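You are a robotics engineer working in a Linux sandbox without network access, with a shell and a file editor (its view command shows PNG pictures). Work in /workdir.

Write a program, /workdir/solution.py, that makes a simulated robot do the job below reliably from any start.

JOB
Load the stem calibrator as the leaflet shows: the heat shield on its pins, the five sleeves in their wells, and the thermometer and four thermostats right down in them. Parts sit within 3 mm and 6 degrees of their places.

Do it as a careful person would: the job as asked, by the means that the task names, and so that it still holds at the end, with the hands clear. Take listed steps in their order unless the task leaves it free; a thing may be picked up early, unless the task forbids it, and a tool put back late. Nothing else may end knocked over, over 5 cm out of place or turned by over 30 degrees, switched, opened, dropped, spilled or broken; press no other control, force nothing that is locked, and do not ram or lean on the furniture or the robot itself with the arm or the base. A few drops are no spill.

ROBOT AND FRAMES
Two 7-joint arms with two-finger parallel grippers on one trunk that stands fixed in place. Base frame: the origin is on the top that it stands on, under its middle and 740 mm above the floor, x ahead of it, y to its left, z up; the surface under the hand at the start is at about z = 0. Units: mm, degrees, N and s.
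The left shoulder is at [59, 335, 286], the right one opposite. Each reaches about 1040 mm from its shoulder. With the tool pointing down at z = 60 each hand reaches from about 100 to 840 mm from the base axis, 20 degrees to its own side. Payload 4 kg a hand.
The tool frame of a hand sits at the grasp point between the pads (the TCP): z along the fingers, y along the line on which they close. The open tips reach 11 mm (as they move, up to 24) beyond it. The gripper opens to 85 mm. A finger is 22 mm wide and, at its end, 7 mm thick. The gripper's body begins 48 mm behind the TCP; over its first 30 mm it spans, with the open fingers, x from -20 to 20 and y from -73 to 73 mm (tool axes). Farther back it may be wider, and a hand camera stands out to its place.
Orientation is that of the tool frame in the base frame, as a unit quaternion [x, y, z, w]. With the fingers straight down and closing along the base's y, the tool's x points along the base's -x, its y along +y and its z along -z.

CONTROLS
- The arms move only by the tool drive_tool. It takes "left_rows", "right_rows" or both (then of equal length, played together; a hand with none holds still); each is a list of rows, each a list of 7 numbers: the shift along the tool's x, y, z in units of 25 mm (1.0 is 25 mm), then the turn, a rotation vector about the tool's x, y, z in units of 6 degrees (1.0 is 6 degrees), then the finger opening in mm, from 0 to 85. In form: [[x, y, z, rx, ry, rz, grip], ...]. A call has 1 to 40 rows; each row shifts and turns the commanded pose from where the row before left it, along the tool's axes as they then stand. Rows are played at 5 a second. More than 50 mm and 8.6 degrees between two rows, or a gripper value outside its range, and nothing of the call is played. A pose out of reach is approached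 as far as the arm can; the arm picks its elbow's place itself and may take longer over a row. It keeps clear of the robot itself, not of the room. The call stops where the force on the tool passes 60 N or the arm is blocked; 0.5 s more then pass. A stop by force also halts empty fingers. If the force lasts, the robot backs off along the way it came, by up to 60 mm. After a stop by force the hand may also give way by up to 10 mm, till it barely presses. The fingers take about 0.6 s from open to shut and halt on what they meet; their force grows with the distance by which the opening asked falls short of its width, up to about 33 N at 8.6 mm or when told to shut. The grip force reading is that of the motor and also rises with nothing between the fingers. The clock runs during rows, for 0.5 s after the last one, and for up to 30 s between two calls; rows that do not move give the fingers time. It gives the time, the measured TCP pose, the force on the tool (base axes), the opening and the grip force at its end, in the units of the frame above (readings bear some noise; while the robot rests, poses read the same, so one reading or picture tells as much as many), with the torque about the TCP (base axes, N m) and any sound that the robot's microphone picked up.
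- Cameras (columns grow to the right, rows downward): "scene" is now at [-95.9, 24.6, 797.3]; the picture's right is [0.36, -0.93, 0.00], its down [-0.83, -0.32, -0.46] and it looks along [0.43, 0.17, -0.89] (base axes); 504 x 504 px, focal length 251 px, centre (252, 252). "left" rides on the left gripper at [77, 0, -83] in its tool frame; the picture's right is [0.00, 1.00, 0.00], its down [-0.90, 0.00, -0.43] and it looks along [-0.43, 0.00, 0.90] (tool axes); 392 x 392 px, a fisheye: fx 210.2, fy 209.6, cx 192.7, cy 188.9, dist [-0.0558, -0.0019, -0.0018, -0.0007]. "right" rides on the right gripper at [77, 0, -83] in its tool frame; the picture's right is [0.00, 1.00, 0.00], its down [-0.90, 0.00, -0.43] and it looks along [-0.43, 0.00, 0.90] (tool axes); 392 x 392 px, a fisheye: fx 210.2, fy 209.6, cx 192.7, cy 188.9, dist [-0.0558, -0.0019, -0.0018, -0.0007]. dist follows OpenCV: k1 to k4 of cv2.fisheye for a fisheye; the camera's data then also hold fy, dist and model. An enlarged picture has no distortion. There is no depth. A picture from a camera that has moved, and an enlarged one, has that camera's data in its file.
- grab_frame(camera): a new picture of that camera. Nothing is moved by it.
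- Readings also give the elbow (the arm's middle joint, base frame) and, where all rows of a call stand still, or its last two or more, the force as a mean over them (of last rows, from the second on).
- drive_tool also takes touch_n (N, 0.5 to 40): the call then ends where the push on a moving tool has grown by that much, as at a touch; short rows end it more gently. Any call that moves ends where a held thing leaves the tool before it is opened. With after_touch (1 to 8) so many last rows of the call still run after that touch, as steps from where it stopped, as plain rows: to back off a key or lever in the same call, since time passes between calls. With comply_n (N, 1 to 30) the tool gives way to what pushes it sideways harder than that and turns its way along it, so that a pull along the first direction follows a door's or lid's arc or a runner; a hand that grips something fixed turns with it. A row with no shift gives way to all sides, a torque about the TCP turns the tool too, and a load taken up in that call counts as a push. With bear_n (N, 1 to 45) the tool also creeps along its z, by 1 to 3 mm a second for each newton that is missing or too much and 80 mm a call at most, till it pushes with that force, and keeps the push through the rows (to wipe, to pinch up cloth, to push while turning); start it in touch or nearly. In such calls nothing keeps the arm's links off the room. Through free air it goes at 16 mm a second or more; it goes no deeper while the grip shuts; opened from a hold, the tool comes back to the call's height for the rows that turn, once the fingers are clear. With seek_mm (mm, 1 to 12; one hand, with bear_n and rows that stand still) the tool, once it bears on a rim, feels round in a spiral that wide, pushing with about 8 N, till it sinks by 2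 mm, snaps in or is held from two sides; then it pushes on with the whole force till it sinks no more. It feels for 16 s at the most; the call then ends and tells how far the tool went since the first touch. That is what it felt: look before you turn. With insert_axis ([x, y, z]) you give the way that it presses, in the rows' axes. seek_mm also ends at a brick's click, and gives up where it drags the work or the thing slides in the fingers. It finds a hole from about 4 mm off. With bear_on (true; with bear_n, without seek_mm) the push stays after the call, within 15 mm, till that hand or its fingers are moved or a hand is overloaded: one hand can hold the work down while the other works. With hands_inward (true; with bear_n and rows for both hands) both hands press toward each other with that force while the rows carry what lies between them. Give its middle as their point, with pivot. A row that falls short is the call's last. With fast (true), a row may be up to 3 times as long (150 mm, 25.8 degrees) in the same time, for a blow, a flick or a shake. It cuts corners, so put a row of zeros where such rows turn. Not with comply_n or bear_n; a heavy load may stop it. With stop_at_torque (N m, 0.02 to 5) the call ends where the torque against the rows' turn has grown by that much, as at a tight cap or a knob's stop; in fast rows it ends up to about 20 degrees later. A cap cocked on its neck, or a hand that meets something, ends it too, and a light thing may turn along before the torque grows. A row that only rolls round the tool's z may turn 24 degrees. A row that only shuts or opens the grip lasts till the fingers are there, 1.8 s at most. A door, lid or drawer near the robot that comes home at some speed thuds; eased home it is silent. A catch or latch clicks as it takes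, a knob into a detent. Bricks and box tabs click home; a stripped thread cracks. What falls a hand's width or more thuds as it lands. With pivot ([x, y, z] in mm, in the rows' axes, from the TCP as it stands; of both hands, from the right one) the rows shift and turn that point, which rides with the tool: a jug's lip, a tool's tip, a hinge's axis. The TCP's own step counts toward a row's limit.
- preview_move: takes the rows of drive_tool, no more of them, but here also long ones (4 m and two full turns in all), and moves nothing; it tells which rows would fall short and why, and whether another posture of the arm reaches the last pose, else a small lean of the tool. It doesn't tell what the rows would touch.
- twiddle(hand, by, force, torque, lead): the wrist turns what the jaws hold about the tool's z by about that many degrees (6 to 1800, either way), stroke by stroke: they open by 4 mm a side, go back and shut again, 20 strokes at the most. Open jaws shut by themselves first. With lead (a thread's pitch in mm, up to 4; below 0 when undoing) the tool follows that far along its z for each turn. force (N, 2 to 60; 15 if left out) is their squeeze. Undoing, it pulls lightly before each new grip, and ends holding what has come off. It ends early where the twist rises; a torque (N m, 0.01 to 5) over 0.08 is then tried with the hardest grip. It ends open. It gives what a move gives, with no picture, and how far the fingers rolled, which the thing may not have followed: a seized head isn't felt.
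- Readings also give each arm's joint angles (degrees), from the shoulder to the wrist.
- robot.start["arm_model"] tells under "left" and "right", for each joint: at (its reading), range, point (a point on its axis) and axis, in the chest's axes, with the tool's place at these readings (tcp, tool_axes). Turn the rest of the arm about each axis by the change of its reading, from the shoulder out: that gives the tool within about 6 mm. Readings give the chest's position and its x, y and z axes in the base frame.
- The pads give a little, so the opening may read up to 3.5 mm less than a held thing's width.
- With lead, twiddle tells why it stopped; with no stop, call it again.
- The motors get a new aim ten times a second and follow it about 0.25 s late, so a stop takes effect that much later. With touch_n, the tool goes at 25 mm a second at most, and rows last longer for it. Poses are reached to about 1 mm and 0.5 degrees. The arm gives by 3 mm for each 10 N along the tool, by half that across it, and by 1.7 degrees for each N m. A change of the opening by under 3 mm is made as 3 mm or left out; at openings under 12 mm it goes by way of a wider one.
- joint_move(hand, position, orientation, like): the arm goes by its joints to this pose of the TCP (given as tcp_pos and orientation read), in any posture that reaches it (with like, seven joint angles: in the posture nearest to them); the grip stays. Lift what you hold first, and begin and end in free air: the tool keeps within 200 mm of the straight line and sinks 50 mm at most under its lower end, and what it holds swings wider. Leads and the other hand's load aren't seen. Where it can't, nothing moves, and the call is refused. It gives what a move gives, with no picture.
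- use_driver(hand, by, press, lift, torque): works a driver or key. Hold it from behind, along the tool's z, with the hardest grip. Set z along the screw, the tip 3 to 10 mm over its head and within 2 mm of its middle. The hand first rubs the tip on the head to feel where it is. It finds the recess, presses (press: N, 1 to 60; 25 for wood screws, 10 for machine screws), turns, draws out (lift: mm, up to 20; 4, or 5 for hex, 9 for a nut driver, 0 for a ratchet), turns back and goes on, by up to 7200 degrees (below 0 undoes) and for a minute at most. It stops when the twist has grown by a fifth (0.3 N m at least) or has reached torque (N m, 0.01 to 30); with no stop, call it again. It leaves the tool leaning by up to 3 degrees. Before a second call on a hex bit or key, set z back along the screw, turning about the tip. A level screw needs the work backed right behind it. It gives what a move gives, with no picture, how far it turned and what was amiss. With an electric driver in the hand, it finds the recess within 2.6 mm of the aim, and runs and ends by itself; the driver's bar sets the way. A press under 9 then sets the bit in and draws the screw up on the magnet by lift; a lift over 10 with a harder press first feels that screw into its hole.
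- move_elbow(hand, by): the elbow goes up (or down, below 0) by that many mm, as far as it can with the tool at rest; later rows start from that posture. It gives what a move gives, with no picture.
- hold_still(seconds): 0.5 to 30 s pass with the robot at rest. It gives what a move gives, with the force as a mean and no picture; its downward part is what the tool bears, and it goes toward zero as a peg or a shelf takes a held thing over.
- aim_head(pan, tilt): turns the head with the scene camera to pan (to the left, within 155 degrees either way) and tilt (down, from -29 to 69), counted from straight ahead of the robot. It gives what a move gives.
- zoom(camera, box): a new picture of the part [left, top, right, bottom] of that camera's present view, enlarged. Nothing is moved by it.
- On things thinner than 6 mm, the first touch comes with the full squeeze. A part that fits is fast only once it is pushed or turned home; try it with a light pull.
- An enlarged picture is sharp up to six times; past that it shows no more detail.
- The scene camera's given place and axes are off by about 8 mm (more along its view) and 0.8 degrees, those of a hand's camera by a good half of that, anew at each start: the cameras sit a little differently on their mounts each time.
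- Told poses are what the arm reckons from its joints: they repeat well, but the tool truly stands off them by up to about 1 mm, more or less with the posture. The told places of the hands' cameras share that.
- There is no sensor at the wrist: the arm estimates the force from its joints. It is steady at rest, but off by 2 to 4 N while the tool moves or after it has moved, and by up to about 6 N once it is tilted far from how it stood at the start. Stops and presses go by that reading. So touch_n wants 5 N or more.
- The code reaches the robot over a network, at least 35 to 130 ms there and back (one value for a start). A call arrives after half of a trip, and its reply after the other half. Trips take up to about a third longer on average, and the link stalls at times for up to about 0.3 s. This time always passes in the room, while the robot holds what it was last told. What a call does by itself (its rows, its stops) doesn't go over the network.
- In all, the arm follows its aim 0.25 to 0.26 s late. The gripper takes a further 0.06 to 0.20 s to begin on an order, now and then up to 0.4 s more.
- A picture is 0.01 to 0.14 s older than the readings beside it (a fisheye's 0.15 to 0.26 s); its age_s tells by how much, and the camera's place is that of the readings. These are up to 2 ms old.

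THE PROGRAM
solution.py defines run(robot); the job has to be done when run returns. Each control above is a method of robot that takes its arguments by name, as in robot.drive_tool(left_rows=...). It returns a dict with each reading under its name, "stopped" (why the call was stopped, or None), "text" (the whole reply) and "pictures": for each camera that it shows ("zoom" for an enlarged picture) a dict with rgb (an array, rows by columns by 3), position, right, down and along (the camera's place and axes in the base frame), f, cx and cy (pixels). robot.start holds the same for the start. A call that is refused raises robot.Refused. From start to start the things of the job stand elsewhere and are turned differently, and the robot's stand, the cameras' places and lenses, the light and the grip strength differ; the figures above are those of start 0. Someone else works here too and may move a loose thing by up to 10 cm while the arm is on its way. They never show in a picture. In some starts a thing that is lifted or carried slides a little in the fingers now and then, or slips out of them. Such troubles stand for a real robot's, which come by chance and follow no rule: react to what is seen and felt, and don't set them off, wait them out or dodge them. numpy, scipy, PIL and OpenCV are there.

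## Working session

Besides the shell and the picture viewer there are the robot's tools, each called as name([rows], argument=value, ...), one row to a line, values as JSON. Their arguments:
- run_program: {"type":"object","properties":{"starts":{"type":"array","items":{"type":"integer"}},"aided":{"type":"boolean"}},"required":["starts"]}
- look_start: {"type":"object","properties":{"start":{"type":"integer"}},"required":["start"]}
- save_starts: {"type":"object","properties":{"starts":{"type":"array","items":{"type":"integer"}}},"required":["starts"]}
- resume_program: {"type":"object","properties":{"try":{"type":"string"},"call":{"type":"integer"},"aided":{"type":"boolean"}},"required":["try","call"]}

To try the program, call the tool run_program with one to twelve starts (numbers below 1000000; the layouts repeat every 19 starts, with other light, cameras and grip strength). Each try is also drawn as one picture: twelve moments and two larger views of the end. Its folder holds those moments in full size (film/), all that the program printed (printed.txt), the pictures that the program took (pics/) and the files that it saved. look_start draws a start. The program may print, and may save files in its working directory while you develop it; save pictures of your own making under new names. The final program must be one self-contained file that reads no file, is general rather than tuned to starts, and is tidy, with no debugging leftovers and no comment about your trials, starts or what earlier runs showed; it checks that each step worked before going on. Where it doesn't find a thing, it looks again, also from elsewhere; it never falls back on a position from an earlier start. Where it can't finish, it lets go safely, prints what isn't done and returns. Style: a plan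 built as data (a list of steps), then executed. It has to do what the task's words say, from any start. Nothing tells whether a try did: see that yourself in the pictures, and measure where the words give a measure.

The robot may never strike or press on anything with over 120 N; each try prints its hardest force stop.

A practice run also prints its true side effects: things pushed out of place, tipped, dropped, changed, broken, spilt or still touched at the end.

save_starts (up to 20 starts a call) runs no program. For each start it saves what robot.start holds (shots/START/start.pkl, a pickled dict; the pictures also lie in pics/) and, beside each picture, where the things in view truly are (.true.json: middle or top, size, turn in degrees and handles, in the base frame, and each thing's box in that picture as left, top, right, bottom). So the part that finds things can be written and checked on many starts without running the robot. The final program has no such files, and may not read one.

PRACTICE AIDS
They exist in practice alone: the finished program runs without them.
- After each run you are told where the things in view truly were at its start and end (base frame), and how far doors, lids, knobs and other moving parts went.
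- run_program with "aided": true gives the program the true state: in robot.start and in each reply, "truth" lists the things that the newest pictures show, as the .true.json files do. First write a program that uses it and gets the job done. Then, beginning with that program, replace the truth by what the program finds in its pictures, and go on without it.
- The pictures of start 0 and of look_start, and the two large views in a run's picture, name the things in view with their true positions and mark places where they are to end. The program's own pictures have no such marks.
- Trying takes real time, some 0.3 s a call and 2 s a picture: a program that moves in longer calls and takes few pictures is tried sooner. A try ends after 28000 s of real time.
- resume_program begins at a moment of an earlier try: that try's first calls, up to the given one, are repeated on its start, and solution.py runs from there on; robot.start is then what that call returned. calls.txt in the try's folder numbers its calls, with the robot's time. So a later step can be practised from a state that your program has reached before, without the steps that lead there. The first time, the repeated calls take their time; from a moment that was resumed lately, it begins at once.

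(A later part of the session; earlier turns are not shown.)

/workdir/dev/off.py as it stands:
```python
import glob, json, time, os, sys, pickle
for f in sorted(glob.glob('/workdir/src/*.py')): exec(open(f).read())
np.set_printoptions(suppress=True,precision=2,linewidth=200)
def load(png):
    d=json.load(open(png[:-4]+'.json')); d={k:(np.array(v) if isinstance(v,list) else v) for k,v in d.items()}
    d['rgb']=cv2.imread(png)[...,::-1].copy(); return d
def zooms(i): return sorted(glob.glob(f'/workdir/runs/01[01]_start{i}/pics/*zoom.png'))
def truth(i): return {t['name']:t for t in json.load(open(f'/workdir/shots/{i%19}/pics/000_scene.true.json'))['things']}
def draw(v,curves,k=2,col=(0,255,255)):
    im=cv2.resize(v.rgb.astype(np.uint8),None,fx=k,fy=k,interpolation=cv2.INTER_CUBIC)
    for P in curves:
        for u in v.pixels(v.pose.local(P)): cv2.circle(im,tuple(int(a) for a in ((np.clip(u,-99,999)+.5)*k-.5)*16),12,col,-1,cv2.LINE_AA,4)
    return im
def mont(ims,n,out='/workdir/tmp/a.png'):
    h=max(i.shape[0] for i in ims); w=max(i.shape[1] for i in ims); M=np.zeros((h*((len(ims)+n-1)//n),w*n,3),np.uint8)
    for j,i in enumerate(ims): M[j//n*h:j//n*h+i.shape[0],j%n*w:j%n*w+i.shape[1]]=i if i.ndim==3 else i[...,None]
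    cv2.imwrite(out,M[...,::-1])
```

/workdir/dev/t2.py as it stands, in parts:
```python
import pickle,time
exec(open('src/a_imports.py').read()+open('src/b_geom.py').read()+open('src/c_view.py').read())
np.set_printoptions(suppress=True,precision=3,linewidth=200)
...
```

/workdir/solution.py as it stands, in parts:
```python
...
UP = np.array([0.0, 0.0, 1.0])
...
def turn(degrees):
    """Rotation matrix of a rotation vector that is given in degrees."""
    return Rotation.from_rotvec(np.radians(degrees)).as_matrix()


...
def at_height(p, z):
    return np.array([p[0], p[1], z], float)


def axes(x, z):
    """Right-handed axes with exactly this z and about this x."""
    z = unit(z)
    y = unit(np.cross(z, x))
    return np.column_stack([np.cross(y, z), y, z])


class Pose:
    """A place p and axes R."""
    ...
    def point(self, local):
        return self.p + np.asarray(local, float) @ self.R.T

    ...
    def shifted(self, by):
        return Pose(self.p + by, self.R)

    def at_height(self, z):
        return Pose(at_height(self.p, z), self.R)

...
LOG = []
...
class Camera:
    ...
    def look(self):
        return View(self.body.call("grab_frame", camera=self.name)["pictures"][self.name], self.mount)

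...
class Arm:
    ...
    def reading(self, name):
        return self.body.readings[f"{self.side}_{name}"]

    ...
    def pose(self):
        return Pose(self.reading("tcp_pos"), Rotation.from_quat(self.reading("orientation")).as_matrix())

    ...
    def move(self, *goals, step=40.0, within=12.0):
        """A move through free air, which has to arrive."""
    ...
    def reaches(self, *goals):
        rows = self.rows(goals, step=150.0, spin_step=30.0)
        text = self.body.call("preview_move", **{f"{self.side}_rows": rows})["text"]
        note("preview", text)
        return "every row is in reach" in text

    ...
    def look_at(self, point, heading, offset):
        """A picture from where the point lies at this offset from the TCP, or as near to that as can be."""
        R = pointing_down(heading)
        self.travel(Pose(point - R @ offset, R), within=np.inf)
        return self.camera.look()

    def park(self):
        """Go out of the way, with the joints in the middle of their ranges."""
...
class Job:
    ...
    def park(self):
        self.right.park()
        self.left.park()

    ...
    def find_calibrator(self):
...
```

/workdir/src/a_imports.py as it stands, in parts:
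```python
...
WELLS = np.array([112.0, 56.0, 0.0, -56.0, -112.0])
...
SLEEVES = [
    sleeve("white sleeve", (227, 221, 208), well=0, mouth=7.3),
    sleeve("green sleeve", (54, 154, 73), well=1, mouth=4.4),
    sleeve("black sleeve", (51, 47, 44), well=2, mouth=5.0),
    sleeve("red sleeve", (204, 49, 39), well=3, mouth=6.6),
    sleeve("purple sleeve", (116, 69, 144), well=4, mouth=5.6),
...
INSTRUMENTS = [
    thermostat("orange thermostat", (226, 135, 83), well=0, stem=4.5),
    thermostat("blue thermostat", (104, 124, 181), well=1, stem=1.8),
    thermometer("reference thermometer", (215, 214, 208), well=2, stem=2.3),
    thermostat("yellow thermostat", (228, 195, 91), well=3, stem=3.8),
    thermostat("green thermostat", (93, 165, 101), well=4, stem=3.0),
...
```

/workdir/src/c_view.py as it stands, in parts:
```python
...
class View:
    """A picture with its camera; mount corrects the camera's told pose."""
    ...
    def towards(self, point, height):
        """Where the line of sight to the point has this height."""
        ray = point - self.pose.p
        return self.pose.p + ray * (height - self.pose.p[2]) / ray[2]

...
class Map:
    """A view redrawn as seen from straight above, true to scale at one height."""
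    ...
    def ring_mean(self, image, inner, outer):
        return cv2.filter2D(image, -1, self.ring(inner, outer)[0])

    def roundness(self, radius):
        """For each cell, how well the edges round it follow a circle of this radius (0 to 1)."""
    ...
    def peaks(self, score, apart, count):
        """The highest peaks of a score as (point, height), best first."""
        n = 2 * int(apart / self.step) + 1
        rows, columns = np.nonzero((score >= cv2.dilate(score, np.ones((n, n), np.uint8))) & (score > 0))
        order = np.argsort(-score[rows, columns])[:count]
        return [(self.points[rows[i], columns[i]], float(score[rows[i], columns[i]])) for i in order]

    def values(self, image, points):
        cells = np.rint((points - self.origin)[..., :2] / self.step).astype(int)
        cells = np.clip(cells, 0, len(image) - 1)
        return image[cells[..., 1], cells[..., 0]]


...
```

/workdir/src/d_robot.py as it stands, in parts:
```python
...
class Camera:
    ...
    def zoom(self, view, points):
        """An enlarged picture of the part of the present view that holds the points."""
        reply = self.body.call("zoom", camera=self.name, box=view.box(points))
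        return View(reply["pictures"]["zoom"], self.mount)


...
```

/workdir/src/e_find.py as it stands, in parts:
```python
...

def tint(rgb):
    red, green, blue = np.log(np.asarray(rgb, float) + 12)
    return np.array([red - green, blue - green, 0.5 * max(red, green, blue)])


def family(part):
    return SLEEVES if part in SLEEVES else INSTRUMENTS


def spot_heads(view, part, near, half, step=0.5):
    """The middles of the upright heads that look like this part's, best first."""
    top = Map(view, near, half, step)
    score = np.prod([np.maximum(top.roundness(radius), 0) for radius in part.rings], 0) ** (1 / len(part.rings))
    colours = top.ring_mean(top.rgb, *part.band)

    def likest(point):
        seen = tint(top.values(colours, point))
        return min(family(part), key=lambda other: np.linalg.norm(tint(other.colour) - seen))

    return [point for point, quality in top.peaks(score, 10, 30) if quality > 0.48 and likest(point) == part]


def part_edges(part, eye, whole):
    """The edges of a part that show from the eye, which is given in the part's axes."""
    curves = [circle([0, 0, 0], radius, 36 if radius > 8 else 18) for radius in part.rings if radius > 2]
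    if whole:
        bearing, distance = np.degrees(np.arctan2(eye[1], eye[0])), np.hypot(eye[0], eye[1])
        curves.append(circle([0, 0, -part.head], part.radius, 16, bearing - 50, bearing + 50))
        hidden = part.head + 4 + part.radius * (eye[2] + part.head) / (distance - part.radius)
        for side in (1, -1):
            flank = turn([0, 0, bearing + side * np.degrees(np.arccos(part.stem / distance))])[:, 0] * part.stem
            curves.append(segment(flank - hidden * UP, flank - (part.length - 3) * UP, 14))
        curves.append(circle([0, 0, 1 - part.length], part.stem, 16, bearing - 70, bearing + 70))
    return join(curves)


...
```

```bash
cd /workdir && for s in 0 7; do echo == $s; grep -v "^fit_shield" runs/014_start$s/log.txt | head -22; done; for s in 2 3; do echo == $s; grep -v "^fit_shield" runs/014_start$s/log.txt | head -6; done; echo; grep -h "^calibrate" runs/014_start*/log.txt | cut -c1-120; grep -h "^shield at" runs/014_start{4,5,6,8,9,10,13,15}/log.txt | awk '{print}' | grep -v " -6[0-9]\.\| -5[0-9]\."; grep "standing ref" runs/014_start*/log.txt
```

```text
== 0
calibrate left [297.23 127.59  72.  ] [0.71 0.71 0.  ] [-3.23  1.04  6.41 -0.3   0.05 -0.14] 1.0
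pins 0.69 0.03
calibrate right [296.92 127.67  72.  ] [0.71 0.71 0.  ] [ 1.11 -1.06  0.25  0.21 -0.17 -0.11] 0.98
pins 0.6 0.02
shield at [179.66 147.28  17.58] [-68.94  96.86 -62.42] [0.24 2.44 4.14]
shield grasp -10 25 1.15
shield down [-0.64 -0.14  0.68]
held [-0.23  1.86  0.34] [-0.31  0.28  0.24]
held [-0.06 -0.06 -0.3 ] [-0.34  0.03  0.06]
shield placed [-0.35 -0.37  5.15] [-0.8, -1.7, 1.3]
shield at [297.14 127.91  79.45] [ 0.32  0.02 -0.55] [-3.48  0.5  -0.04]
shield grasp 0 0 2.07
shield down [-0.21  0.19  0.3 ]
held [-0.33  0.45  0.5 ] [ 3.22 -0.15 -0.03]
held [0.16 0.12 0.31] [-0.3   0.03  0.14]
shield placed [ 0.17 -0.02  0.03] [-0.7, 0.3, 1.6]
shield at [297.32 127.37  79.51] [ 0.07 -0.5  -0.49] [-3.1   0.35 -0.02]
shield grasp 0 0 1.78
shield down [ 0.37 -1.08  1.14]
held [-0.13 -0.3   0.32] [ 3.05 -0.08  0.02]
held [-0.18  0.49  0.29] [-0.45  0.01  0.02]
shield placed [0.11 0.01 0.23] [-0.7, -1.1, 6.7]
== 7
calibrate left [261.87  92.56  72.  ] [0.71 0.71 0.  ] [ -3.1   -1.81 -12.17  -0.51   0.13  -0.09] 0.92
pins 0.74 0.01
calibrate right [261.02  92.4   72.  ] [0.71 0.71 0.  ] [ 0.96  1.86 -5.98  0.24 -0.09 -0.03] 0.97
pins 0.66 0.02
shield at [130.81 165.96  13.76] [-39.72 144.19 -66.24] [-10.46  -0.32  -3.36]
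shield grasp 0 0 0.0
shield down [ 0.05 -0.21 -0.82]
held [-0.4   0.75  0.17] [0.14 0.12 0.06]
held [ 0.03 -0.03 -0.03] [-0.13 -0.04 -0.01]
shield placed [ 0.05  0.24 -0.16] [-0.1, -0.2, -0.7]
shield at [261.03  93.03  79.55] [ 0.45  0.44 -0.45] [-2.2   0.3   0.01]
shield grasp 0 0 1.23
shield down [-0.19 -0.07  0.23]
held [-0.36 -0.02  0.31] [ 2.13 -0.16 -0.02]
held [ 0.04 -0.01  0.45] [-0.15 -0.08  0.07]
shield placed [0.16 0.3  0.2 ] [1.1, -0.4, 2.0]
shield at [260.99  92.85  79.49] [ 0.3   0.35 -0.51] [2.95 0.24 0.03]
shield grasp 0 0 1.69
shield down [-0.25  0.13  0.44]
held [-0.06  0.37  0.52] [-2.64 -0.05 -0.02]
held [-0.16 -0.17  0.14] [ 0.15 -0.11  0.07]
shield placed [0.27 0.26 0.36] [0.4, -0.4, 5.5]
== 2
calibrate left [261.01  92.37  72.  ] [0.71 0.71 0.  ] [-0.08  1.84 -5.27 -0.43  0.23 -0.36] 0.87
pins 0.59 0.05
calibrate right [262.24  91.96  72.  ] [0.71 0.71 0.  ] [ 4.1  -3.48 -7.63  0.34 -0.24 -0.03] 0.98
pins 0.88 0.01
shield at [186.14 219.23  15.01] [ 36.03 143.84 -64.99] [-16.59   1.65 -11.55]
shield grasp 0 0 1.39
== 3
calibrate left [261.42  92.22  72.  ] [0.71 0.7  0.  ] [ 1.5   2.24  2.64 -0.44  0.08  0.1 ] 0.96
pins 0.73 0.02
calibrate right [260.48  92.15  72.  ] [0.71 0.71 0.  ] [-4.55  2.84 -0.85 -0.15  0.01 -0.22] 0.98
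pins 0.73 0.07
shield at [138.4  164.99  14.37] [-34.51 137.91 -65.63] [-16.89  -2.42  18.23]
shield grasp 0 0 2.25

calibrate left [297.23 127.59  72.  ] [0.71 0.71 0.  ] [-3.23  1.04  6.41 -0.3   0.05 -0.14] 1.0
calibrate right [296.92 127.67  72.  ] [0.71 0.71 0.  ] [ 1.11 -1.06  0.25  0.21 -0.17 -0.11] 0.98
calibrate left [297.09 126.    72.  ] [0.71 0.71 0.  ] [ 0.05 -2.87 -1.85  0.33 -0.07 -0.42] 0.97
calibrate right [297.88 127.22  72.  ] [0.71 0.71 0.  ] [ 2.04  7.28 -9.73  0.05  0.09  0.02] 0.96
calibrate left [261.99  91.58  72.  ] [0.71 0.7  0.  ] [-0.09  3.7   7.76  0.68 -0.29  0.2 ] 0.97
calibrate right [261.74  92.97  72.  ] [0.71 0.71 0.  ] [-6.39  4.4   8.96 -0.52  0.04 -0.01] 0.98
calibrate left [262.08  91.44  72.  ] [0.71 0.71 0.  ] [-5.36 -2.34  2.41 -0.37 -0.15  0.31] 0.99
calibrate right [262.64  91.21  72.  ] [0.7  0.71 0.  ] [ -1.32   3.84 -16.6    0.07   0.01   0.06] 0.95
calibrate left [261.01  92.37  72.  ] [0.71 0.71 0.  ] [-0.08  1.84 -5.27 -0.43  0.23 -0.36] 0.87
calibrate right [262.24  91.96  72.  ] [0.71 0.71 0.  ] [ 4.1  -3.48 -7.63  0.34 -0.24 -0.03] 0.98
calibrate left [261.42  92.22  72.  ] [0.71 0.7  0.  ] [ 1.5   2.24  2.64 -0.44  0.08  0.1 ] 0.96
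calibrate right [260.48  92.15  72.  ] [0.71 0.71 0.  ] [-4.55  2.84 -0.85 -0.15  0.01 -0.22] 0.98
calibrate left [262.22  92.35  72.  ] [0.71 0.71 0.  ] [-0.97 -3.8  -5.16 -0.1  -0.01  0.47] 0.97
calibrate right [260.97  92.13  72.  ] [0.71 0.71 0.  ] [-1.09  2.18 -6.23  0.48 -0.22  0.44] 0.96
calibrate left [261.08  91.26  72.  ] [0.71 0.7  0.  ] [1.5  2.99 4.81 0.06 0.28 0.19] 0.94
calibrate right [262.03  92.24  72.  ] [0.7  0.71 0.  ] [-3.09  6.58 -3.3  -0.4   0.13 -0.31] 0.96
calibrate left [261.67  90.95  72.  ] [0.71 0.71 0.  ] [ -0.48  -0.36 -11.84  -0.32  -0.03   0.06] 0.97
calibrate right [262.95  90.97  72.  ] [0.7  0.71 0.  ] [-0.4  -2.86 -7.61  0.49  0.01 -0.51] 0.95
calibrate left [261.87  92.56  72.  ] [0.71 0.71 0.  ] [ -3.1   -1.81 -12.17  -0.51   0.13  -0.09] 0.92
calibrate right [261.02  92.4   72.  ] [0.71 0.71 0.  ] [ 0.96  1.86 -5.98  0.24 -0.09 -0.03] 0.97
calibrate left [262.64  90.7   72.  ] [0.7  0.71 0.  ] [ 3.17 -0.44 -2.24  0.83 -0.44  0.31] 0.95
calibrate right [261.05  92.06  72.  ] [0.71 0.71 0.  ] [-0.26 -1.39 -4.25 -0.03  0.42  0.09] 0.98
calibrate left [260.9   91.13  72.  ] [0.71 0.71 0.  ] [ 1.56  0.41 -3.06 -0.04 -0.    0.55] 0.94
calibrate right [262.2  91.4  72. ] [0.71 0.71 0.  ] [-0.83  3.34  3.79 -0.18 -0.1   0.3 ] 0.98
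shield at [261.36  92.3   79.23] [ 0.39 -0.16 -0.77] [-1.23  0.51  0.04]
shield at [261.98  92.74  79.92] [ 0.32  0.39 -0.08] [-1.4   0.45  0.03]
shield at [262.79  91.66  79.97] [ 0.39  0.6  -0.03] [0.68 0.33 0.09]
shield at [261.53  92.1   79.83] [ 0.37 -0.32 -0.17] [-0.54  0.43  0.1 ]
shield at [262.39  91.43  79.68] [ 0.16 -0.1  -0.32] [ 0.14  0.24 -0.22]
shield at [297.99 127.27  79.78] [ 0.12 -0.04 -0.22] [-0.49  0.3   0.25]
shield at [261.65  93.53  79.73] [ 0.33  0.46 -0.27] [-1.43  0.23  0.04]
shield at [262.88  91.25  79.27] [ 0.2  -0.15 -0.73] [-1.9   0.33  0.02]
runs/014_start10/log.txt:standing reference thermometer [ 2.34 -3.02 -0.  ] 0.97
runs/014_start10/log.txt:standing reference thermometer [-1.11  0.05 -0.  ] 0.53
runs/014_start13/log.txt:standing reference thermometer [-3.19  2.54 -0.  ] 0.78
runs/014_start13/log.txt:standing reference thermometer [-2.83  2.59 -0.  ] 0.78
runs/014_start13/log.txt:standing reference thermometer [-0.26  0.26 -0.  ] 0.72
runs/014_start15/log.txt:standing reference thermometer [-2.36 -0.99 -0.  ] 0.69
runs/014_start15/log.txt:standing reference thermometer [-0.01  0.2  -0.  ] 0.72
runs/014_start4/log.txt:standing reference thermometer [ 7.8   4.99 -0.  ] 0.69
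runs/014_start4/log.txt:standing reference thermometer [-0.56 -0.14 -0.  ] 0.72
runs/014_start5/log.txt:standing reference thermometer [ 0.27  0.14 -0.  ] 0.86
runs/014_start5/log.txt:standing reference thermometer [ 0.01  0.44 -0.  ] 0.72
runs/014_start8/log.txt:standing reference thermometer [ 4.93  4.71 -0.  ] 0.78
runs/014_start8/log.txt:standing reference thermometer [ 0.57 -0.41 -0.  ] 0.61
runs/014_start9/log.txt:standing reference thermometer [ 2.13  0.74 -0.  ] 0.69
runs/014_start9/log.txt:standing reference thermometer [ 0.33 -0.12 -0.  ] 0.64
```

```bash
cd /workdir && cat > dev/r2.py <<'EOF'

def run(robot):
    job = Job(robot); arm=job.right
    job.park(); job.find_calibrator()
    arm.grip=58
    arm.look_at(np.array([200,150,18.]),job.heading,(0,0,140))
    for c,yaw in (((186,219,15),33),((138,165,14),63),((159,197,14),26),((204,213,15),30),((100,220,8),45),((200,290,8),45)):
        for u in (-60,0,60):
            out=''
            for roll in (0,4,8,12,16,20):
                S=Pose(c,turn([0,0,yaw])@turn([-roll,0,0]))
                R=axes(S.R[:,0],-S.R[:,2]); g=Pose(S.point([u,0,-6.5])-R[:,2]*21,R)
                a=arm.reaches(g.at_height(150),g.shifted(40*UP),g); out+='Y' if a else '.'
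                if not a and u==0 and out.count('.')==1: print(LOG[-1][:330])
            print(c,u,out)
EOF
cat src/*.py dev/r2.py > solution.py
```

```text
(no output)
```

run_program(starts=[2], aided=true)

```text
start 2: the program ran to its end; ended at 40 s after 117 calls; force stops 0; side effects: none; picture: runs/015_start2/film.png
truly, at the start (base frame, mm): heat shield middle [186.0, 218.0, 11.0], turned -147.0 degrees; green well sleeve middle [426.0, 244.0, 41.0], turned -135.0 degrees; white well sleeve middle [506.0, 323.0, 41.0], turned -135.0 degrees; red well sleeve middle [466.0, 284.0, 41.0], turned -135.0 degrees; black well sleeve middle [452.0, 337.0, 41.0], turned -135.0 degrees; purple well sleeve middle [412.0, 298.0, 41.0], turned -135.0 degrees; reference thermometer middle [30.0, -152.0, 53.0], turned -135.0 degrees; orange stem thermostat middle [70.0, -112.0, 57.0], turned -135.0 degrees; yellow stem thermostat middle [16.0, -98.0, 57.0], turned -135.0 degrees; blue stem thermostat middle [56.0, -59.0, 57.0], turned -135.0 degrees; green stem thermostat middle [110.0, -73.0, 57.0], turned -135.0 degrees; calibrator leaflet middle [519.0, 5.0, 133.0], turned -127.0 degrees
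truly, at the end (base frame, mm): heat shield middle [186.0, 218.0, 11.0], turned -147.0 degrees; green well sleeve middle [426.0, 244.0, 41.0], turned -135.0 degrees; white well sleeve middle [506.0, 323.0, 41.0], turned -135.0 degrees; red well sleeve middle [466.0, 284.0, 41.0], turned -135.0 degrees; black well sleeve middle [452.0, 337.0, 41.0], turned -135.0 degrees; purple well sleeve middle [412.0, 298.0, 41.0], turned -135.0 degrees; reference thermometer middle [30.0, -152.0, 53.0], turned -135.0 degrees; orange stem thermostat middle [70.0, -112.0, 57.0], turned -135.0 degrees; yellow stem thermostat middle [16.0, -98.0, 57.0], turned -135.0 degrees; blue stem thermostat middle [56.0, -59.0, 57.0], turned -135.0 degrees; green stem thermostat middle [110.0, -73.0, 57.0], turned -135.0 degrees; calibrator leaflet middle [519.0, 5.0, 133.0], turned -127.0 degrees
(186, 219, 15) -60 YYYY..
preview right hand would fall short: row 1, 2, 3 (row 1: the arm would meet the other arm; short by 9.0 mm and 3.0 degrees; no clear posture reaches the last pose from here; it does with the tool turned by [13.0, 8.0, 0.0] degrees about the base axes)
(186, 219, 15) 0 YYYY..
(186, 219, 15) 60 YYYYY.
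(138, 165, 14) -60 YYYYYY
preview right hand would fall short: row 1 (row 1: the arm would meet the other arm; short by 3.0 mm and 1.0 degrees; another posture of the arm reaches the last pose)
(138, 165, 14) 0 YYYYY.
(138, 165, 14) 60 YYY...
(159, 197, 14) -60 YYYY..
preview right hand would fall short: row 2, 3 (row 2: the arm would meet the other arm; short by 19.0 mm and 0.0 degrees; no clear posture reaches the last pose from here; it does with the tool turned by [13.0, 7.0, 0.0] degrees about the base axes)
(159, 197, 14) 0 YYYY..
(159, 197, 14) 60 YYYYY.
(204, 213, 15) -60 YYYY..
preview right hand would fall short: row 1, 3 (row 1: the arm would meet the other arm; short by 10.0 mm and 4.0 degrees; no clear posture reaches the last pose from here; it does with the tool turned by [13.0, 7.0, 0.0] degrees about the base axes)
(204, 213, 15) 0 YYYYY.
(204, 213, 15) 60 YYYYYY
(100, 220, 8) -60 Y.....
preview right hand would fall short: row 1 (row 1: the arm would meet the other arm; short by 10.0 mm and 0.0 degrees; another posture of the arm reaches the last pose)
(100, 220, 8) 0 ......
(100, 220, 8) 60 ......
(200, 290, 8) -60 Y.....
preview right hand would fall short: row 1 (row 1: the arm would meet the other arm; short by 14.0 mm and 1.0 degrees; another posture of the arm reaches the last pose)
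(200, 290, 8) 0 YY....
(200, 290, 8) 60 YYY...
```

```bash
cd /workdir && cat > dev/r2.py <<'EOF'

def run(robot):
    job = Job(robot); arm=job.right
    job.park(); job.find_calibrator()
    arm.grip=58
    arm.look_at(np.array([200,150,18.]),job.heading,(0,0,140))
    for home in ((350,700,390),(100,850,350)):
      job.left.move(Pose(home,job.left.aim.R),within=1000); print(job.left.pose.p,job.left.reading('joint angles'),job.left.reading('elbow'))
      for c,yaw in (((186,219,15),33),((138,165,14),63),((100,220,8),45),((200,290,8),45)):
        out=''
        for u in (-60,0,60):
            for roll in (-8,0,8,12,16,20):
                S=Pose(c,turn([0,0,yaw])@turn([-roll,0,0]))
                R=axes(S.R[:,0],-S.R[:,2]); g=Pose(S.point([u,0,-6.5])-R[:,2]*21,R)
                a=arm.reaches(g.shifted(70*UP),g); out+='Y' if a else '.'
            out+=' '
        print(c,out)
    job.head.look()
EOF
cat src/*.py dev/r2.py > solution.py
```

```text
(no output)
```

run_program(starts=[2], aided=true)

```text
start 2: the program ran to its end; ended at 47 s after 156 calls; force stops 0; side effects: none; picture: runs/016_start2/film.png
truly, at the start (base frame, mm): heat shield middle [186.0, 218.0, 11.0], turned -147.0 degrees; green well sleeve middle [426.0, 244.0, 41.0], turned -135.0 degrees; white well sleeve middle [506.0, 323.0, 41.0], turned -135.0 degrees; red well sleeve middle [466.0, 284.0, 41.0], turned -135.0 degrees; black well sleeve middle [452.0, 337.0, 41.0], turned -135.0 degrees; purple well sleeve middle [412.0, 298.0, 41.0], turned -135.0 degrees; reference thermometer middle [30.0, -152.0, 53.0], turned -135.0 degrees; orange stem thermostat middle [70.0, -112.0, 57.0], turned -135.0 degrees; yellow stem thermostat middle [16.0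, -98.0, 57.0], turned -135.0 degrees; blue stem thermostat middle [56.0, -59.0, 57.0], turned -135.0 degrees; green stem thermostat middle [110.0, -73.0, 57.0], turned -135.0 degrees; calibrator leaflet middle [519.0, 5.0, 133.0], turned -127.0 degrees
truly, at the end (base frame, mm): heat shield middle [186.0, 218.0, 11.0], turned -147.0 degrees; green well sleeve middle [426.0, 244.0, 41.0], turned -135.0 degrees; white well sleeve middle [506.0, 323.0, 41.0], turned -135.0 degrees; red well sleeve middle [466.0, 284.0, 41.0], turned -135.0 degrees; black well sleeve middle [452.0, 337.0, 41.0], turned -135.0 degrees; purple well sleeve middle [412.0, 298.0, 41.0], turned -135.0 degrees; reference thermometer middle [30.0, -152.0, 53.0], turned -135.0 degrees; orange stem thermostat middle [70.0, -112.0, 57.0], turned -135.0 degrees; yellow stem thermostat middle [16.0, -98.0, 57.0], turned -135.0 degrees; blue stem thermostat middle [56.0, -59.0, 57.0], turned -135.0 degrees; green stem thermostat middle [110.0, -73.0, 57.0], turned -135.0 degrees; calibrator leaflet middle [519.0, 5.0, 133.0], turned -127.0 degrees
[351.  700.3 389.9] [-28.4, 24.5, 41.0, 64.6, -15.8, 96.4, 64.7] [213.0, 421.2, 667.0]
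(186, 219, 15) YYYY.. YYY... YYYYY. 
(138, 165, 14) YYYYYY YYYYYY YYY... 
(100, 220, 8) YY.... YY.... ...... 
(200, 290, 8) YY.... YYY... YYY... 
[100.8 851.5 349.4] [-65.1, 32.6, 41.5, 59.9, -20.9, 94.2, 100.3] [151.0, 541.9, 638.0]
(186, 219, 15) YYYY.. YYY... YYYYYY 
(138, 165, 14) YYYYYY YYYYYY YYYY.. 
(100, 220, 8) YYY... YY.... ...... 
(200, 290, 8) YY.... YY.... YYYY..
```

```bash
cd /workdir && for s in 5 8 13; do echo == $s; grep "^in hand\|^held\|^down\|^shield placed" runs/014_start$s/log.txt | sed 's/thermostat//; s/sleeve/s/' | awk '/^in hand/{printf "%s  | ", $0; next}{print}'; done; echo; grep -h "^in hand" runs/014_start{4,6,9,10,15}/log.txt | awk '{print $3,$4,$NF}' | sort | awk '{k=$1" "$2; a[k]=a[k]" "$3} END{for(k in a) print k,a[k]}'; grep -h "^standing" runs/014_start*/log.txt | awk '{print $2,$3,$NF}' | sort -k3 -n | head -12 | tr '\n' ';'
```

```text
== 5
held [-0.22  1.24  0.05] [-0.14  0.3   0.09]
held [-0.01  0.1   0.07] [-0.71  0.1   0.05]
shield placed [ 0.1  -0.46  7.74] [-0.9, -0.8, 0.1]
in hand white s [-0.5  -0.1  -0.66] [-0.1   0.74  0.  ] 0.82  | down [ 0.11  0.32 -0.16] [0.0, 2.3, 0.6]
in hand green s [ 0.44 -0.26 -0.07] [-0.07  0.77  0.  ] 0.93  | down [-0.   -0.18  0.43] [0.2, 1.1, -0.7]
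in hand black s [ 0.24  0.11 -0.23] [-0.07  0.77 -0.  ] 0.9  | down [ 0.24 -0.4   0.07] [-0.4, 0.1, 0.3]
in hand red s [-0.2   0.16 -0.81] [ 0.03  0.75 -0.  ] 0.85  | down [0.14 0.18 1.6 ] [0.6, -1.7, -0.1]
in hand purple s [ 0.5  -0.48 -0.13] [-0.11  0.34  0.  ] 0.88  | down [-0.1   0.18  0.17] [1.6, -0.2, 1.0]
in hand orange  [ 0.06 -0.59  0.37] [-0.36  0.18 -0.  ] 0.81  | down [-0.36  0.6   0.17] [-0.6, 0.1, 0.0]
in hand blue  [-0.34  0.15  0.66] [ 0.02 -0.07 -0.  ] 0.96  | down [-1.12 -0.27  0.17] [0.7, 0.1, 1.5]
in hand reference thermometer [-0.34  0.67 -0.69] [-0.19  0.14 -0.  ] 0.85  | down [ 0.28  0.04 -1.  ] [-0.4, 0.5, 1.0]
in hand yellow  [-0.97 -0.25  0.2 ] [-0.38  0.14 -0.  ] 0.92  | down [-0.15  0.24 -0.21] [1.8, -1.1, 1.9]
in hand green  [-0.49 -0.13  0.04] [-0.24  0.06 -0.  ] 0.97  | down [-0.13  0.14 -0.46] [1.5, 1.4, -0.1]
== 8
held [-0.64 -0.47  0.39] [-0.09  0.06 -0.13]
held [-0.36  0.43 -0.31] [-0.19 -0.01  0.16]
shield placed [ 0.24 -0.09  0.23] [0.3, -1.2, -0.3]
in hand white s [ 0.76 -0.78 -0.41] [ 0.2   0.63 -0.  ] 0.8  | down [ 0.79 -0.43 -0.1 ] [0.7, 0.1, 0.5]
in hand green s [ 0.09 -0.23  0.  ] [ 0.17  0.98 -0.  ] 0.91  | down [ 0.63 -0.53  0.11] [0.5, 1.7, 0.0]
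in hand black s [ 0.48 -0.89 -0.44] [ 0.23  0.91 -0.  ] 0.93  | down [ 0.78 -0.49 -0.22] [0.8, 0.4, -0.5]
in hand red s [ 0.09 -0.74 -0.38] [-0.04  0.8  -0.  ] 0.88  | down [ 0.28  0.1  -0.08] [1.2, -0.5, -1.0]
in hand purple s [ 0.35 -0.75 -0.44] [-0.11  0.83  0.  ] 0.88  | down [ 0.09 -0.01 47.76] [1.3, 0.1, -1.2]
in hand orange  [-0.06 -1.12 -0.1 ] [0.14 0.37 0.  ] 0.82  | down [-0.07  0.25 -0.2 ] [1.0, -0.1, 1.2]
in hand blue  [-0.08 -1.4  -0.05] [ 0.82 -0.44  0.  ] 0.95  | down [-0.22 -1.04 -0.33] [0.8, 0.8, 0.5]
in hand reference thermometer [-0.45 -0.53 -0.32] [ 0.09 -0.55 -0.  ] 0.84  | down [ 0.12 -1.11 -0.71] [-0.1, 1.4, 1.4]
in hand yellow  [-0.41 -2.12 -0.13] [ 1.58  0.24 -0.  ] 0.86  | down [-0.    0.2  -1.09] [1.3, 1.6, 0.6]
in hand green  [ 0.11 -0.74 -0.22] [-0.18  0.23 -0.  ] 0.95  | down [-0.11  0.59 -0.42] [0.8, 0.9, 0.5]
== 13
held [-0.48  0.81  0.67] [ 0.07 -0.38 -0.01]
held [ 0.13 -0.19 -0.22] [ 0.51  0.25 -0.05]
shield placed [ 0.45  0.   -0.04] [0.2, 0.9, 0.7]
in hand white s [ 1.14 -0.9  -0.7 ] [-0.01  0.49 -0.  ] 0.8  | down [ 0.27 -0.52  0.02] [-1.5, 0.1, 1.1]
in hand green s [-0.05 -1.19 -0.34] [ 0.11  0.64 -0.  ] 0.86  | down [ 0.01 -0.17  0.05] [-0.8, -1.7, 2.3]
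in hand black s [ 0.23 -1.22 -0.14] [ 0.75  0.6  -0.  ] 0.9  | down [-0.39 -0.41 47.87] [-1.4, 0.3, 0.3]
in hand red s [-0.08 -0.52 -0.14] [0.06 0.63 0.  ] 0.83  | down [ 0.07 -0.68  0.46] [-2.1, -1.7, 0.6]
in hand purple s [ 0.19 -0.96 -0.55] [0.15 0.68 0.  ] 0.84  | down [ 0.41 -0.21 -0.04] [-0.8, -0.6, 0.3]
in hand orange  [-0.42 -0.47  0.25] [0.21 0.06 0.  ] 0.74  | down [-0.52 -0.47 -0.05] [1.2, 1.1, 1.5]
in hand blue  [ 0.1  -2.3   0.89] [ 2.15 -0.25  0.  ] 0.98  | down [-1.05 -0.2   0.24] [0.5, 0.4, 1.9]
in hand reference thermometer [-0.93 -0.49  0.93] [ 0.49  0.14 -0.  ] 0.86  | down [-0.37 -0.09  0.44] [-1.4, -0.7, 0.6]
in hand yellow  [ 0.16 -0.93 -0.09] [ 0.21  0.18 -0.  ] 0.93  | down [-0.23 -0.76 -0.29] [-1.7, 0.7, 1.1]
in hand green  [-0.23 -1.27 -0.24] [0.27 0.02 0.  ] 0.92  | down [-0.34 -0.31 -0.54] [-1.1, -0.1, 0.7]

red sleeve  0.82 0.86 0.86 0.89 0.89
green thermostat  0.88 0.91 0.93 0.94 0.95
white sleeve  0.77 0.79 0.82 0.84 0.85
yellow thermostat  0.83 0.88 0.9 0.92 0.95
purple sleeve  0.84 0.85 0.88 0.89 0.9
black sleeve  0.85 0.9 0.9 0.93 0.93
reference thermometer  0.81 0.85 0.9 0.92
green sleeve  0.85 0.89 0.89 0.89 0.9
blue thermostat  0.89 0.89 0.92 0.93 0.96
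orange thermostat  0.74 0.75 0.8 0.81 0.83
reference thermometer 0.53;white sleeve 0.54;white sleeve 0.57;white sleeve 0.59;reference thermometer 0.61;white sleeve 0.61;white sleeve 0.63;white sleeve 0.63;white sleeve 0.63;reference thermometer 0.64;white sleeve 0.65;white sleeve 0.65;
```

```bash
cd /workdir && cat > dev/t8.py <<'EOF'
exec(open('/workdir/dev/off.py').read())
import re
def mountof(run,side='left'):
    l=[x for x in open(run+'/log.txt') if x.startswith('calibrate '+side)][0]
    return np.array(re.findall(r'\[([^\]]*)\]',l)[2].split(),float)
if __name__=='__main__':
  ims=[]
  for run in sorted(glob.glob('runs/014_start*')):
    if 'standing' not in open(run+'/log.txt').read(): continue
    m=mountof(run); T=truth(int(run.split('start')[1]))
    for p,n in ((INSTRUMENTS[2],'reference thermometer'),(SLEEVES[0],'white well sleeve')):
      c=at_height(T[n]['centre'],p.racked)
      for f in sorted(glob.glob(run+'/pics/*zoom.png')):
        d=load(f)
        if len(d['rgb'])!=392 or np.linalg.norm(d['position']-c-[55,55,138])>25: continue
        v=View(d,m); M=Map(v,c,35,0.5); rs=[np.maximum(M.roundness(r),0) for r in p.rings]; sc=np.prod(rs,0)**(1/len(rs)); P=M.peaks(sc,10,2)
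        col=M.values(M.ring_mean(M.rgb,*p.band),P[0][0])
        print(run[-7:],p.name[:5],P[0][0]-c,round(P[0][1],2),round(P[1][1],2),[round(float(M.values(r,P[0][0])),2) for r in rs],col)
        if p.well==2: ims.append(d['rgb'])
        break
  mont(ims,4)
EOF
python dev/t8.py
```

```text
start10 refer [-1.  -1.5  0. ] 0.77 0.2 [0.72, 0.83] [61.6  54.68 44.46]
start10 white [ 0.  -1.5  0. ] 0.8 0.42 [0.76, 0.83] [173.52 158.7  137.85]
start13 refer [ 0.5 -1.   0. ] 0.81 0.22 [0.82, 0.79] [77.16 68.48 56.32]
start13 white [-0.5 -1.   0. ] 0.74 0.39 [0.78, 0.71] [196.64 181.74 159.56]
start15 refer [ 1.  -1.5  0. ] 0.79 0.13 [0.79, 0.79] [111.85 101.11  88.84]
start15 white [-0.5 -0.5  0. ] 0.7 0.4 [0.74, 0.65] [233.34 218.57 204.41]
_start4 refer [0.5 0.  0. ] 0.8 0.15 [0.81, 0.78] [70.31 61.56 50.57]
_start4 white [0. 1. 0.] 0.74 0.25 [0.77, 0.72] [150.78 138.18 120.17]
_start5 refer [-1. -1.  0.] 0.8 0.18 [0.78, 0.83] [74.33 66.21 55.82]
_start5 white [-1. -1.  0.] 0.7 0.4 [0.71, 0.69] [166.52 157.59 143.19]
_start6 white [-0.5 -1.5  0. ] 0.79 0.45 [0.71, 0.87] [241.32 229.82 209.98]
_start8 refer [ 0.5 -1.5  0. ] 0.8 0.17 [0.77, 0.84] [61.8  56.45 47.44]
_start8 white [ 1. -1.  0.] 0.77 0.31 [0.71, 0.83] [193.37 180.59 161.37]
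_start9 refer [-0.5 -1.   0. ] 0.78 0.17 [0.76, 0.79] [66.68 60.28 49.78]
_start9 white [-1.5 -1.   0. ] 0.75 0.44 [0.67, 0.84] [177.19 165.77 146.66]
```

View /workdir/tmp/a.png

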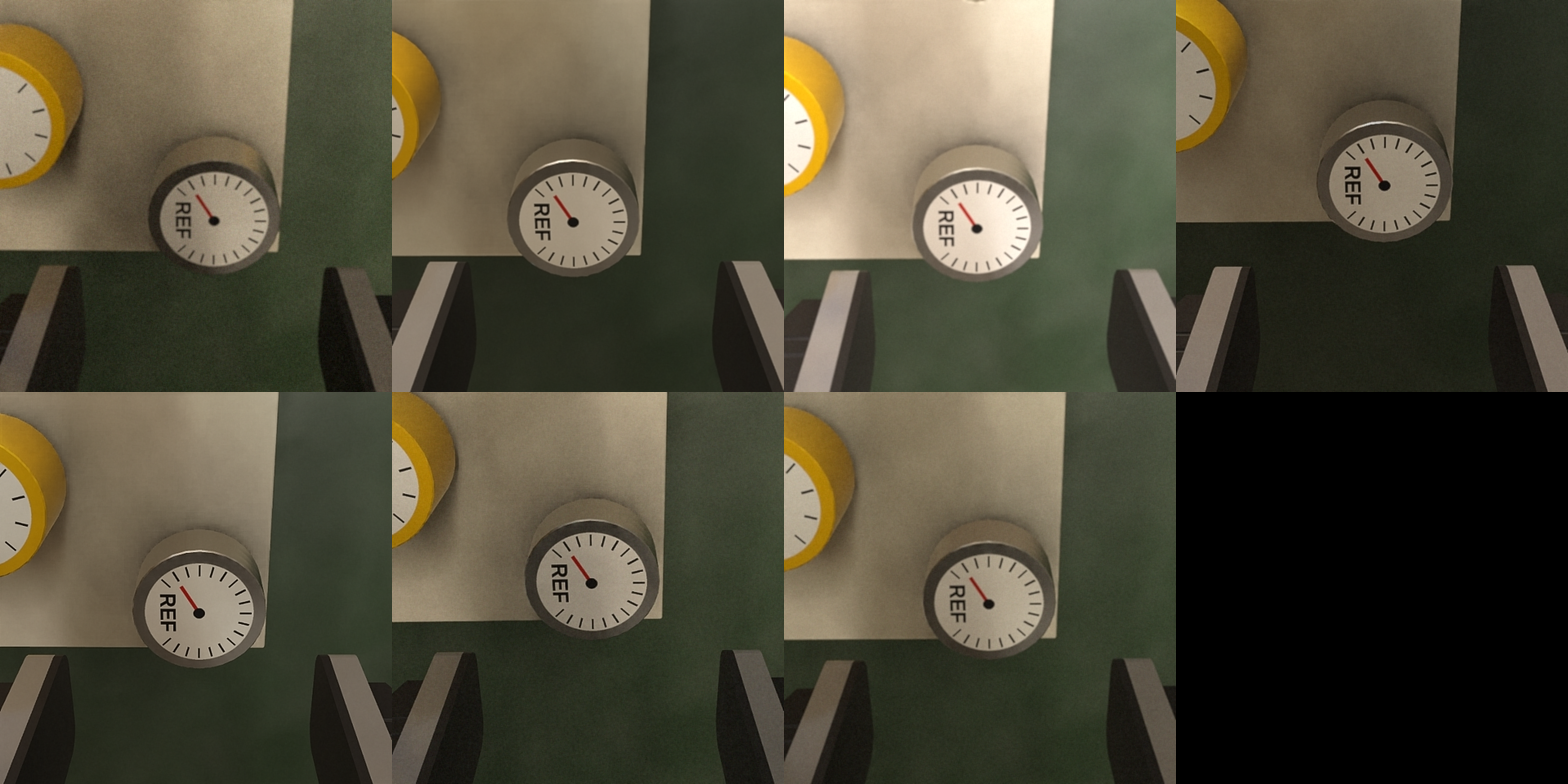

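```bash
cd /workdir && cat > dev/t9.py <<'EOF'
exec(open('/workdir/dev/off.py').read())
run='runs/014_start6'; T=truth(6); p=INSTRUMENTS[2]; ims=[]
for f in sorted(glob.glob(run+'/pics/*zoom.png'))[1:6]:
    d=load(f)
    if len(d['rgb'])!=504: continue
    v=View(d,np.zeros(6)); ray=v.pose.R@[(252-d['cx'])/d['f'],(252-d['cy'])/d['f'],1]; c=v.towards(v.pose.p+ray,p.racked)
    M=Map(v,c,160,0.5); rs=[np.maximum(M.roundness(r),0) for r in p.rings]; sc=np.prod(rs,0)**(1/len(rs)); P=M.peaks(sc,10,6)
    print(f,c)
    for pt,q in P:
        col=M.values(M.ring_mean(M.rgb,*p.band),pt); print('  ',pt,round(q,2),[round(float(M.values(r,pt)),2) for r in rs],col,min(INSTRUMENTS,key=lambda o:np.linalg.norm(tint(o.colour)-tint(col))).name)
    ims.append(d['rgb'])
mont(ims,3)
EOF
python dev/t9.py; grep -n "preview" runs/014_start6/log.txt | cut -c1-200 | tail -8
```

```text
runs/014_start6/pics/074_zoom.png [438.83 283.52  96.  ]
   [406.83 226.02  96.  ] 0.55 [0.38, 0.8] [168.44 194.54 154.32] reference thermometer
   [393.33 278.02  96.  ] 0.48 [0.26, 0.91] [190.96 176.21 177.28] reference thermometer
   [444.83 264.02  96.  ] 0.42 [0.37, 0.49] [222.37 167.59 148.4 ] reference thermometer
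   [425.33 316.02  96.  ] 0.4 [0.54, 0.29] [129.69 124.12 110.37] reference thermometer
   [482.33 299.02  96.  ] 0.37 [0.43, 0.31] [209.32 206.95 190.32] reference thermometer
   [312.83 229.02  96.  ] 0.3 [0.23, 0.39] [76.35 78.75 62.17] reference thermometer
runs/014_start6/pics/077_zoom.png [438.83 283.52  96.  ]
   [406.83 226.02  96.  ] 0.59 [0.42, 0.82] [172.92 201.28 162.06] reference thermometer
   [444.83 264.52  96.  ] 0.48 [0.31, 0.76] [227.73 175.4  157.32] reference thermometer
   [392.83 278.02  96.  ] 0.47 [0.31, 0.71] [191.61 176.1  182.53] reference thermometer
   [422.83 314.52  96.  ] 0.39 [0.46, 0.33] [157.84 153.07 136.95] reference thermometer
   [480.83 302.02  96.  ] 0.35 [0.4, 0.3] [228.37 225.22 209.78] reference thermometer
   [354.83 167.52  96.  ] 0.29 [0.2, 0.44] [228.68 203.22 158.21] reference thermometer
runs/014_start6/pics/078_zoom.png [  40.   -119.85   96.  ]
   [  67.   -125.85   96.  ] 0.86 [0.89, 0.84] [243.22 196.41 149.06] reference thermometer
   [108.   -85.35  96.  ] 0.86 [0.89, 0.84] [146.28 218.88 154.42] green thermostat
   [ 52.5  -70.35  96.  ] 0.86 [0.92, 0.8] [162.33 184.9  234.79] blue thermostat
   [  12.   -111.35   96.  ] 0.85 [0.87, 0.83] [247.09 247.61 168.31] reference thermometer
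   [  25.   -164.85   96.  ] 0.85 [0.86, 0.84] [248.37 251.32 252.93] reference thermometer
   [ -6.5  -10.35  96.  ] 0.3 [0.49, 0.18] [79.38 81.59 88.31] reference thermometer
32:preview every row is in reach
38:preview every row is in reach
44:preview every row is in reach
50:preview every row is in reach
56:preview every row is in reach
62:preview every row is in reach
63:preview every row is in reach
69:preview every row is in reach
```

View /workdir/tmp/a.png

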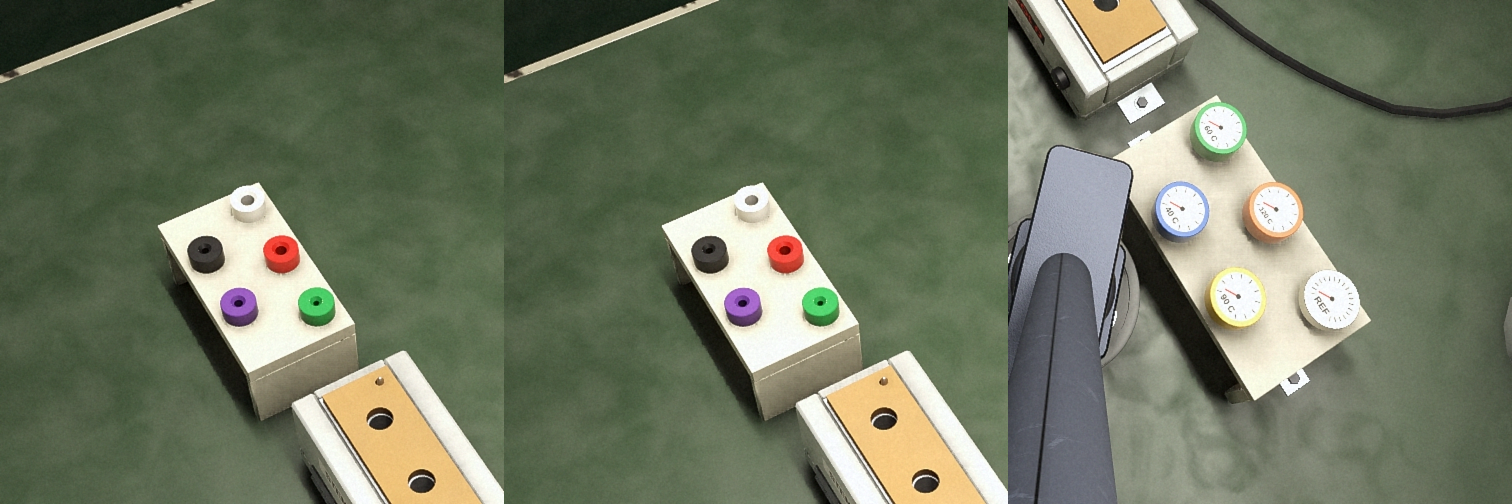

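```bash
cd /workdir && python - <<'EOF'
s=open('src/e_find.py').read()
i=s.index("def tint(rgb)"); j=s.index("def part_edges")
s=s[:i]+'''def family(part):
    return SLEEVES if part in SLEEVES else INSTRUMENTS


def unlike(part, rgb, white):
    """How unlike the part's colour a seen one is; glare may wash a colour out."""
    def hue(colour):
        red, green, blue = np.log(np.asarray(colour, float) + 12)
        return np.array([red - green, blue - green])

    own, seen = hue(part.colour), hue(rgb) - hue(white)
    strength = np.clip(seen @ own / (own @ own + 1e-9), 0.5, 1.6)
    shade = abs(np.log((max(rgb) + 12) / (max(part.colour) + 12))) if part in SLEEVES else 0.0
    return np.hypot(np.linalg.norm(seen - strength * own), 0.3 * shade)


def spot_heads(view, part, near, half):
    """The middles of the upright heads that look like this part's, best first."""
    top = Map(view, near, half, 0.5)
    score = np.prod([np.maximum(top.roundness(radius), 0) for radius in part.rings], 0) ** (1 / len(part.rings))
    bands = top.ring_mean(top.rgb, *part.band)
    dials = top.ring_mean(top.rgb, 3, 11) if part in INSTRUMENTS else np.ones_like(bands)

    def likest(point):
        return min(family(part), key=lambda other: unlike(other, top.values(bands, point), top.values(dials, point)))

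    return [point for point, quality in top.peaks(score, 10, 30) if quality > 0.5 and likest(point) == part]


'''+s[j:]
open('src/e_find.py','w').write(s)
s=open('src/a_imports.py').read()
s=s.replace("(215, 214, 208)","(150, 150, 150)").replace("(227, 221, 208)","(200, 194, 182)")
s=s.replace("(226, 135, 83)","(226, 132, 78)").replace("(104, 124, 181)","(100, 124, 190)")
open('src/a_imports.py','w').write(s)
EOF
cat > dev/t10.py <<'EOF'
exec(open('/workdir/dev/off.py').read())
exec(open('/workdir/dev/t8.py').read().split("if __name__")[0].split("\n",1)[1])
def tname(T,p): return [k for k in T if k.split()[0]==p.name.split()[0] and k.split()[-1]==p.name.split()[-1]][0]
def margin(v,p,c,half):
    M=Map(v,c,half,0.5); sc=np.prod([np.maximum(M.roundness(r),0) for r in p.rings],0)**(1/len(p.rings)); P=M.peaks(sc,10,1)
    if not P or P[0][1]<.45: return None
    pt=P[0][0]; b=M.values(M.ring_mean(M.rgb,*p.band),pt); w=M.values(M.ring_mean(M.rgb,3,11),pt) if p in INSTRUMENTS else np.ones(3)
    return round(float(min(unlike(o,b,w) for o in family(p) if o!=p)-unlike(p,b,w)),2),round(P[0][1],2)
R={}
for i in range(19):
    T=truth(i); z=zooms(i)
    for p in SLEEVES+INSTRUMENTS:
        R.setdefault((p.name,'scene'),[]).append(margin(View(load(z[2 if p in SLEEVES else 3]),np.zeros(6)),p,at_height(T[tname(T,p)]['centre'],p.racked),27))
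for run in sorted(glob.glob('runs/014_start*')):
    if 'standing' not in open(run+'/log.txt').read(): continue
    m=mountof(run); k=int(run.split('start')[1]); T=truth(k); Z=[load(f) for f in sorted(glob.glob(run+'/pics/*zoom.png'))]
    B=np.array([262,92,0.])+(35.4 if k%19 in(0,10) else 0)
    for p in SLEEVES+INSTRUMENTS:
        for c in (at_height(T[tname(T,p)]['centre'],p.racked),at_height(B+WELLS[p.well]*.7071,p.seated)):
            for d in Z:
                if len(d['rgb'])==392 and np.linalg.norm(d['position']-c-[55,55,138])<20:
                    r=margin(View(d,m),p,c,8)
                    if r: R.setdefault((p.name,'hand'),[]).append(r)
for k,a in R.items(): b=np.array([x for x in a if x]); print(k,len(a),len(b),np.sort(b[:,0])[:3],np.sort(b[:,1])[:3])
EOF
python dev/t10.py; for s in 4 5 6 8 9 10 13 15; do grep -m1 "^shield at" runs/014_start$s/log.txt | cut -c1-35; done
```

```text
('white sleeve', 'scene') 19 18 [0.34 0.34 0.35] [0.55 0.58 0.68]
('green sleeve', 'scene') 19 19 [0.95 1.01 1.03] [0.71 0.72 0.79]
('black sleeve', 'scene') 19 18 [0.29 0.3  0.32] [0.64 0.66 0.7 ]
('red sleeve', 'scene') 19 19 [1.03 1.03 1.04] [0.47 0.55 0.76]
('purple sleeve', 'scene') 19 19 [0.66 0.66 0.69] [0.67 0.79 0.83]
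('orange thermostat', 'scene') 19 19 [0.18 0.25 0.3 ] [0.77 0.81 0.83]
('blue thermostat', 'scene') 19 19 [0.29 0.31 0.33] [0.75 0.81 0.83]
('reference thermometer', 'scene') 19 19 [0.06 0.09 0.11] [0.7  0.74 0.74]
('yellow thermostat', 'scene') 19 19 [0.29 0.3  0.31] [0.78 0.79 0.84]
('green thermostat', 'scene') 19 19 [0.41 0.48 0.5 ] [0.73 0.79 0.83]
('white sleeve', 'hand') 4 4 [0.18 0.22 0.25] [0.45 0.46 0.47]
('green sleeve', 'hand') 2 2 [0.53 0.66] [0.48 0.49]
('red sleeve', 'hand') 9 9 [0.69 0.71 0.74] [0.46 0.47 0.48]
('purple sleeve', 'hand') 1 1 [0.62] [0.47]
('black sleeve', 'hand') 1 1 [0.25] [0.48]
shield at [136.22 167.96  13.79] [-
shield at [193.4  160.16  18.13] [ 
shield at [139.41 154.27  15.38] [-
shield at [144.03 159.52  15.75] [-
shield at [210.1  200.27  17.5 ] [ 
shield at [174.13 173.9   18.11] [-
shield at [146.26 154.17  17.2 ] [-
shield at [186.97 163.21  17.83] [ 
```

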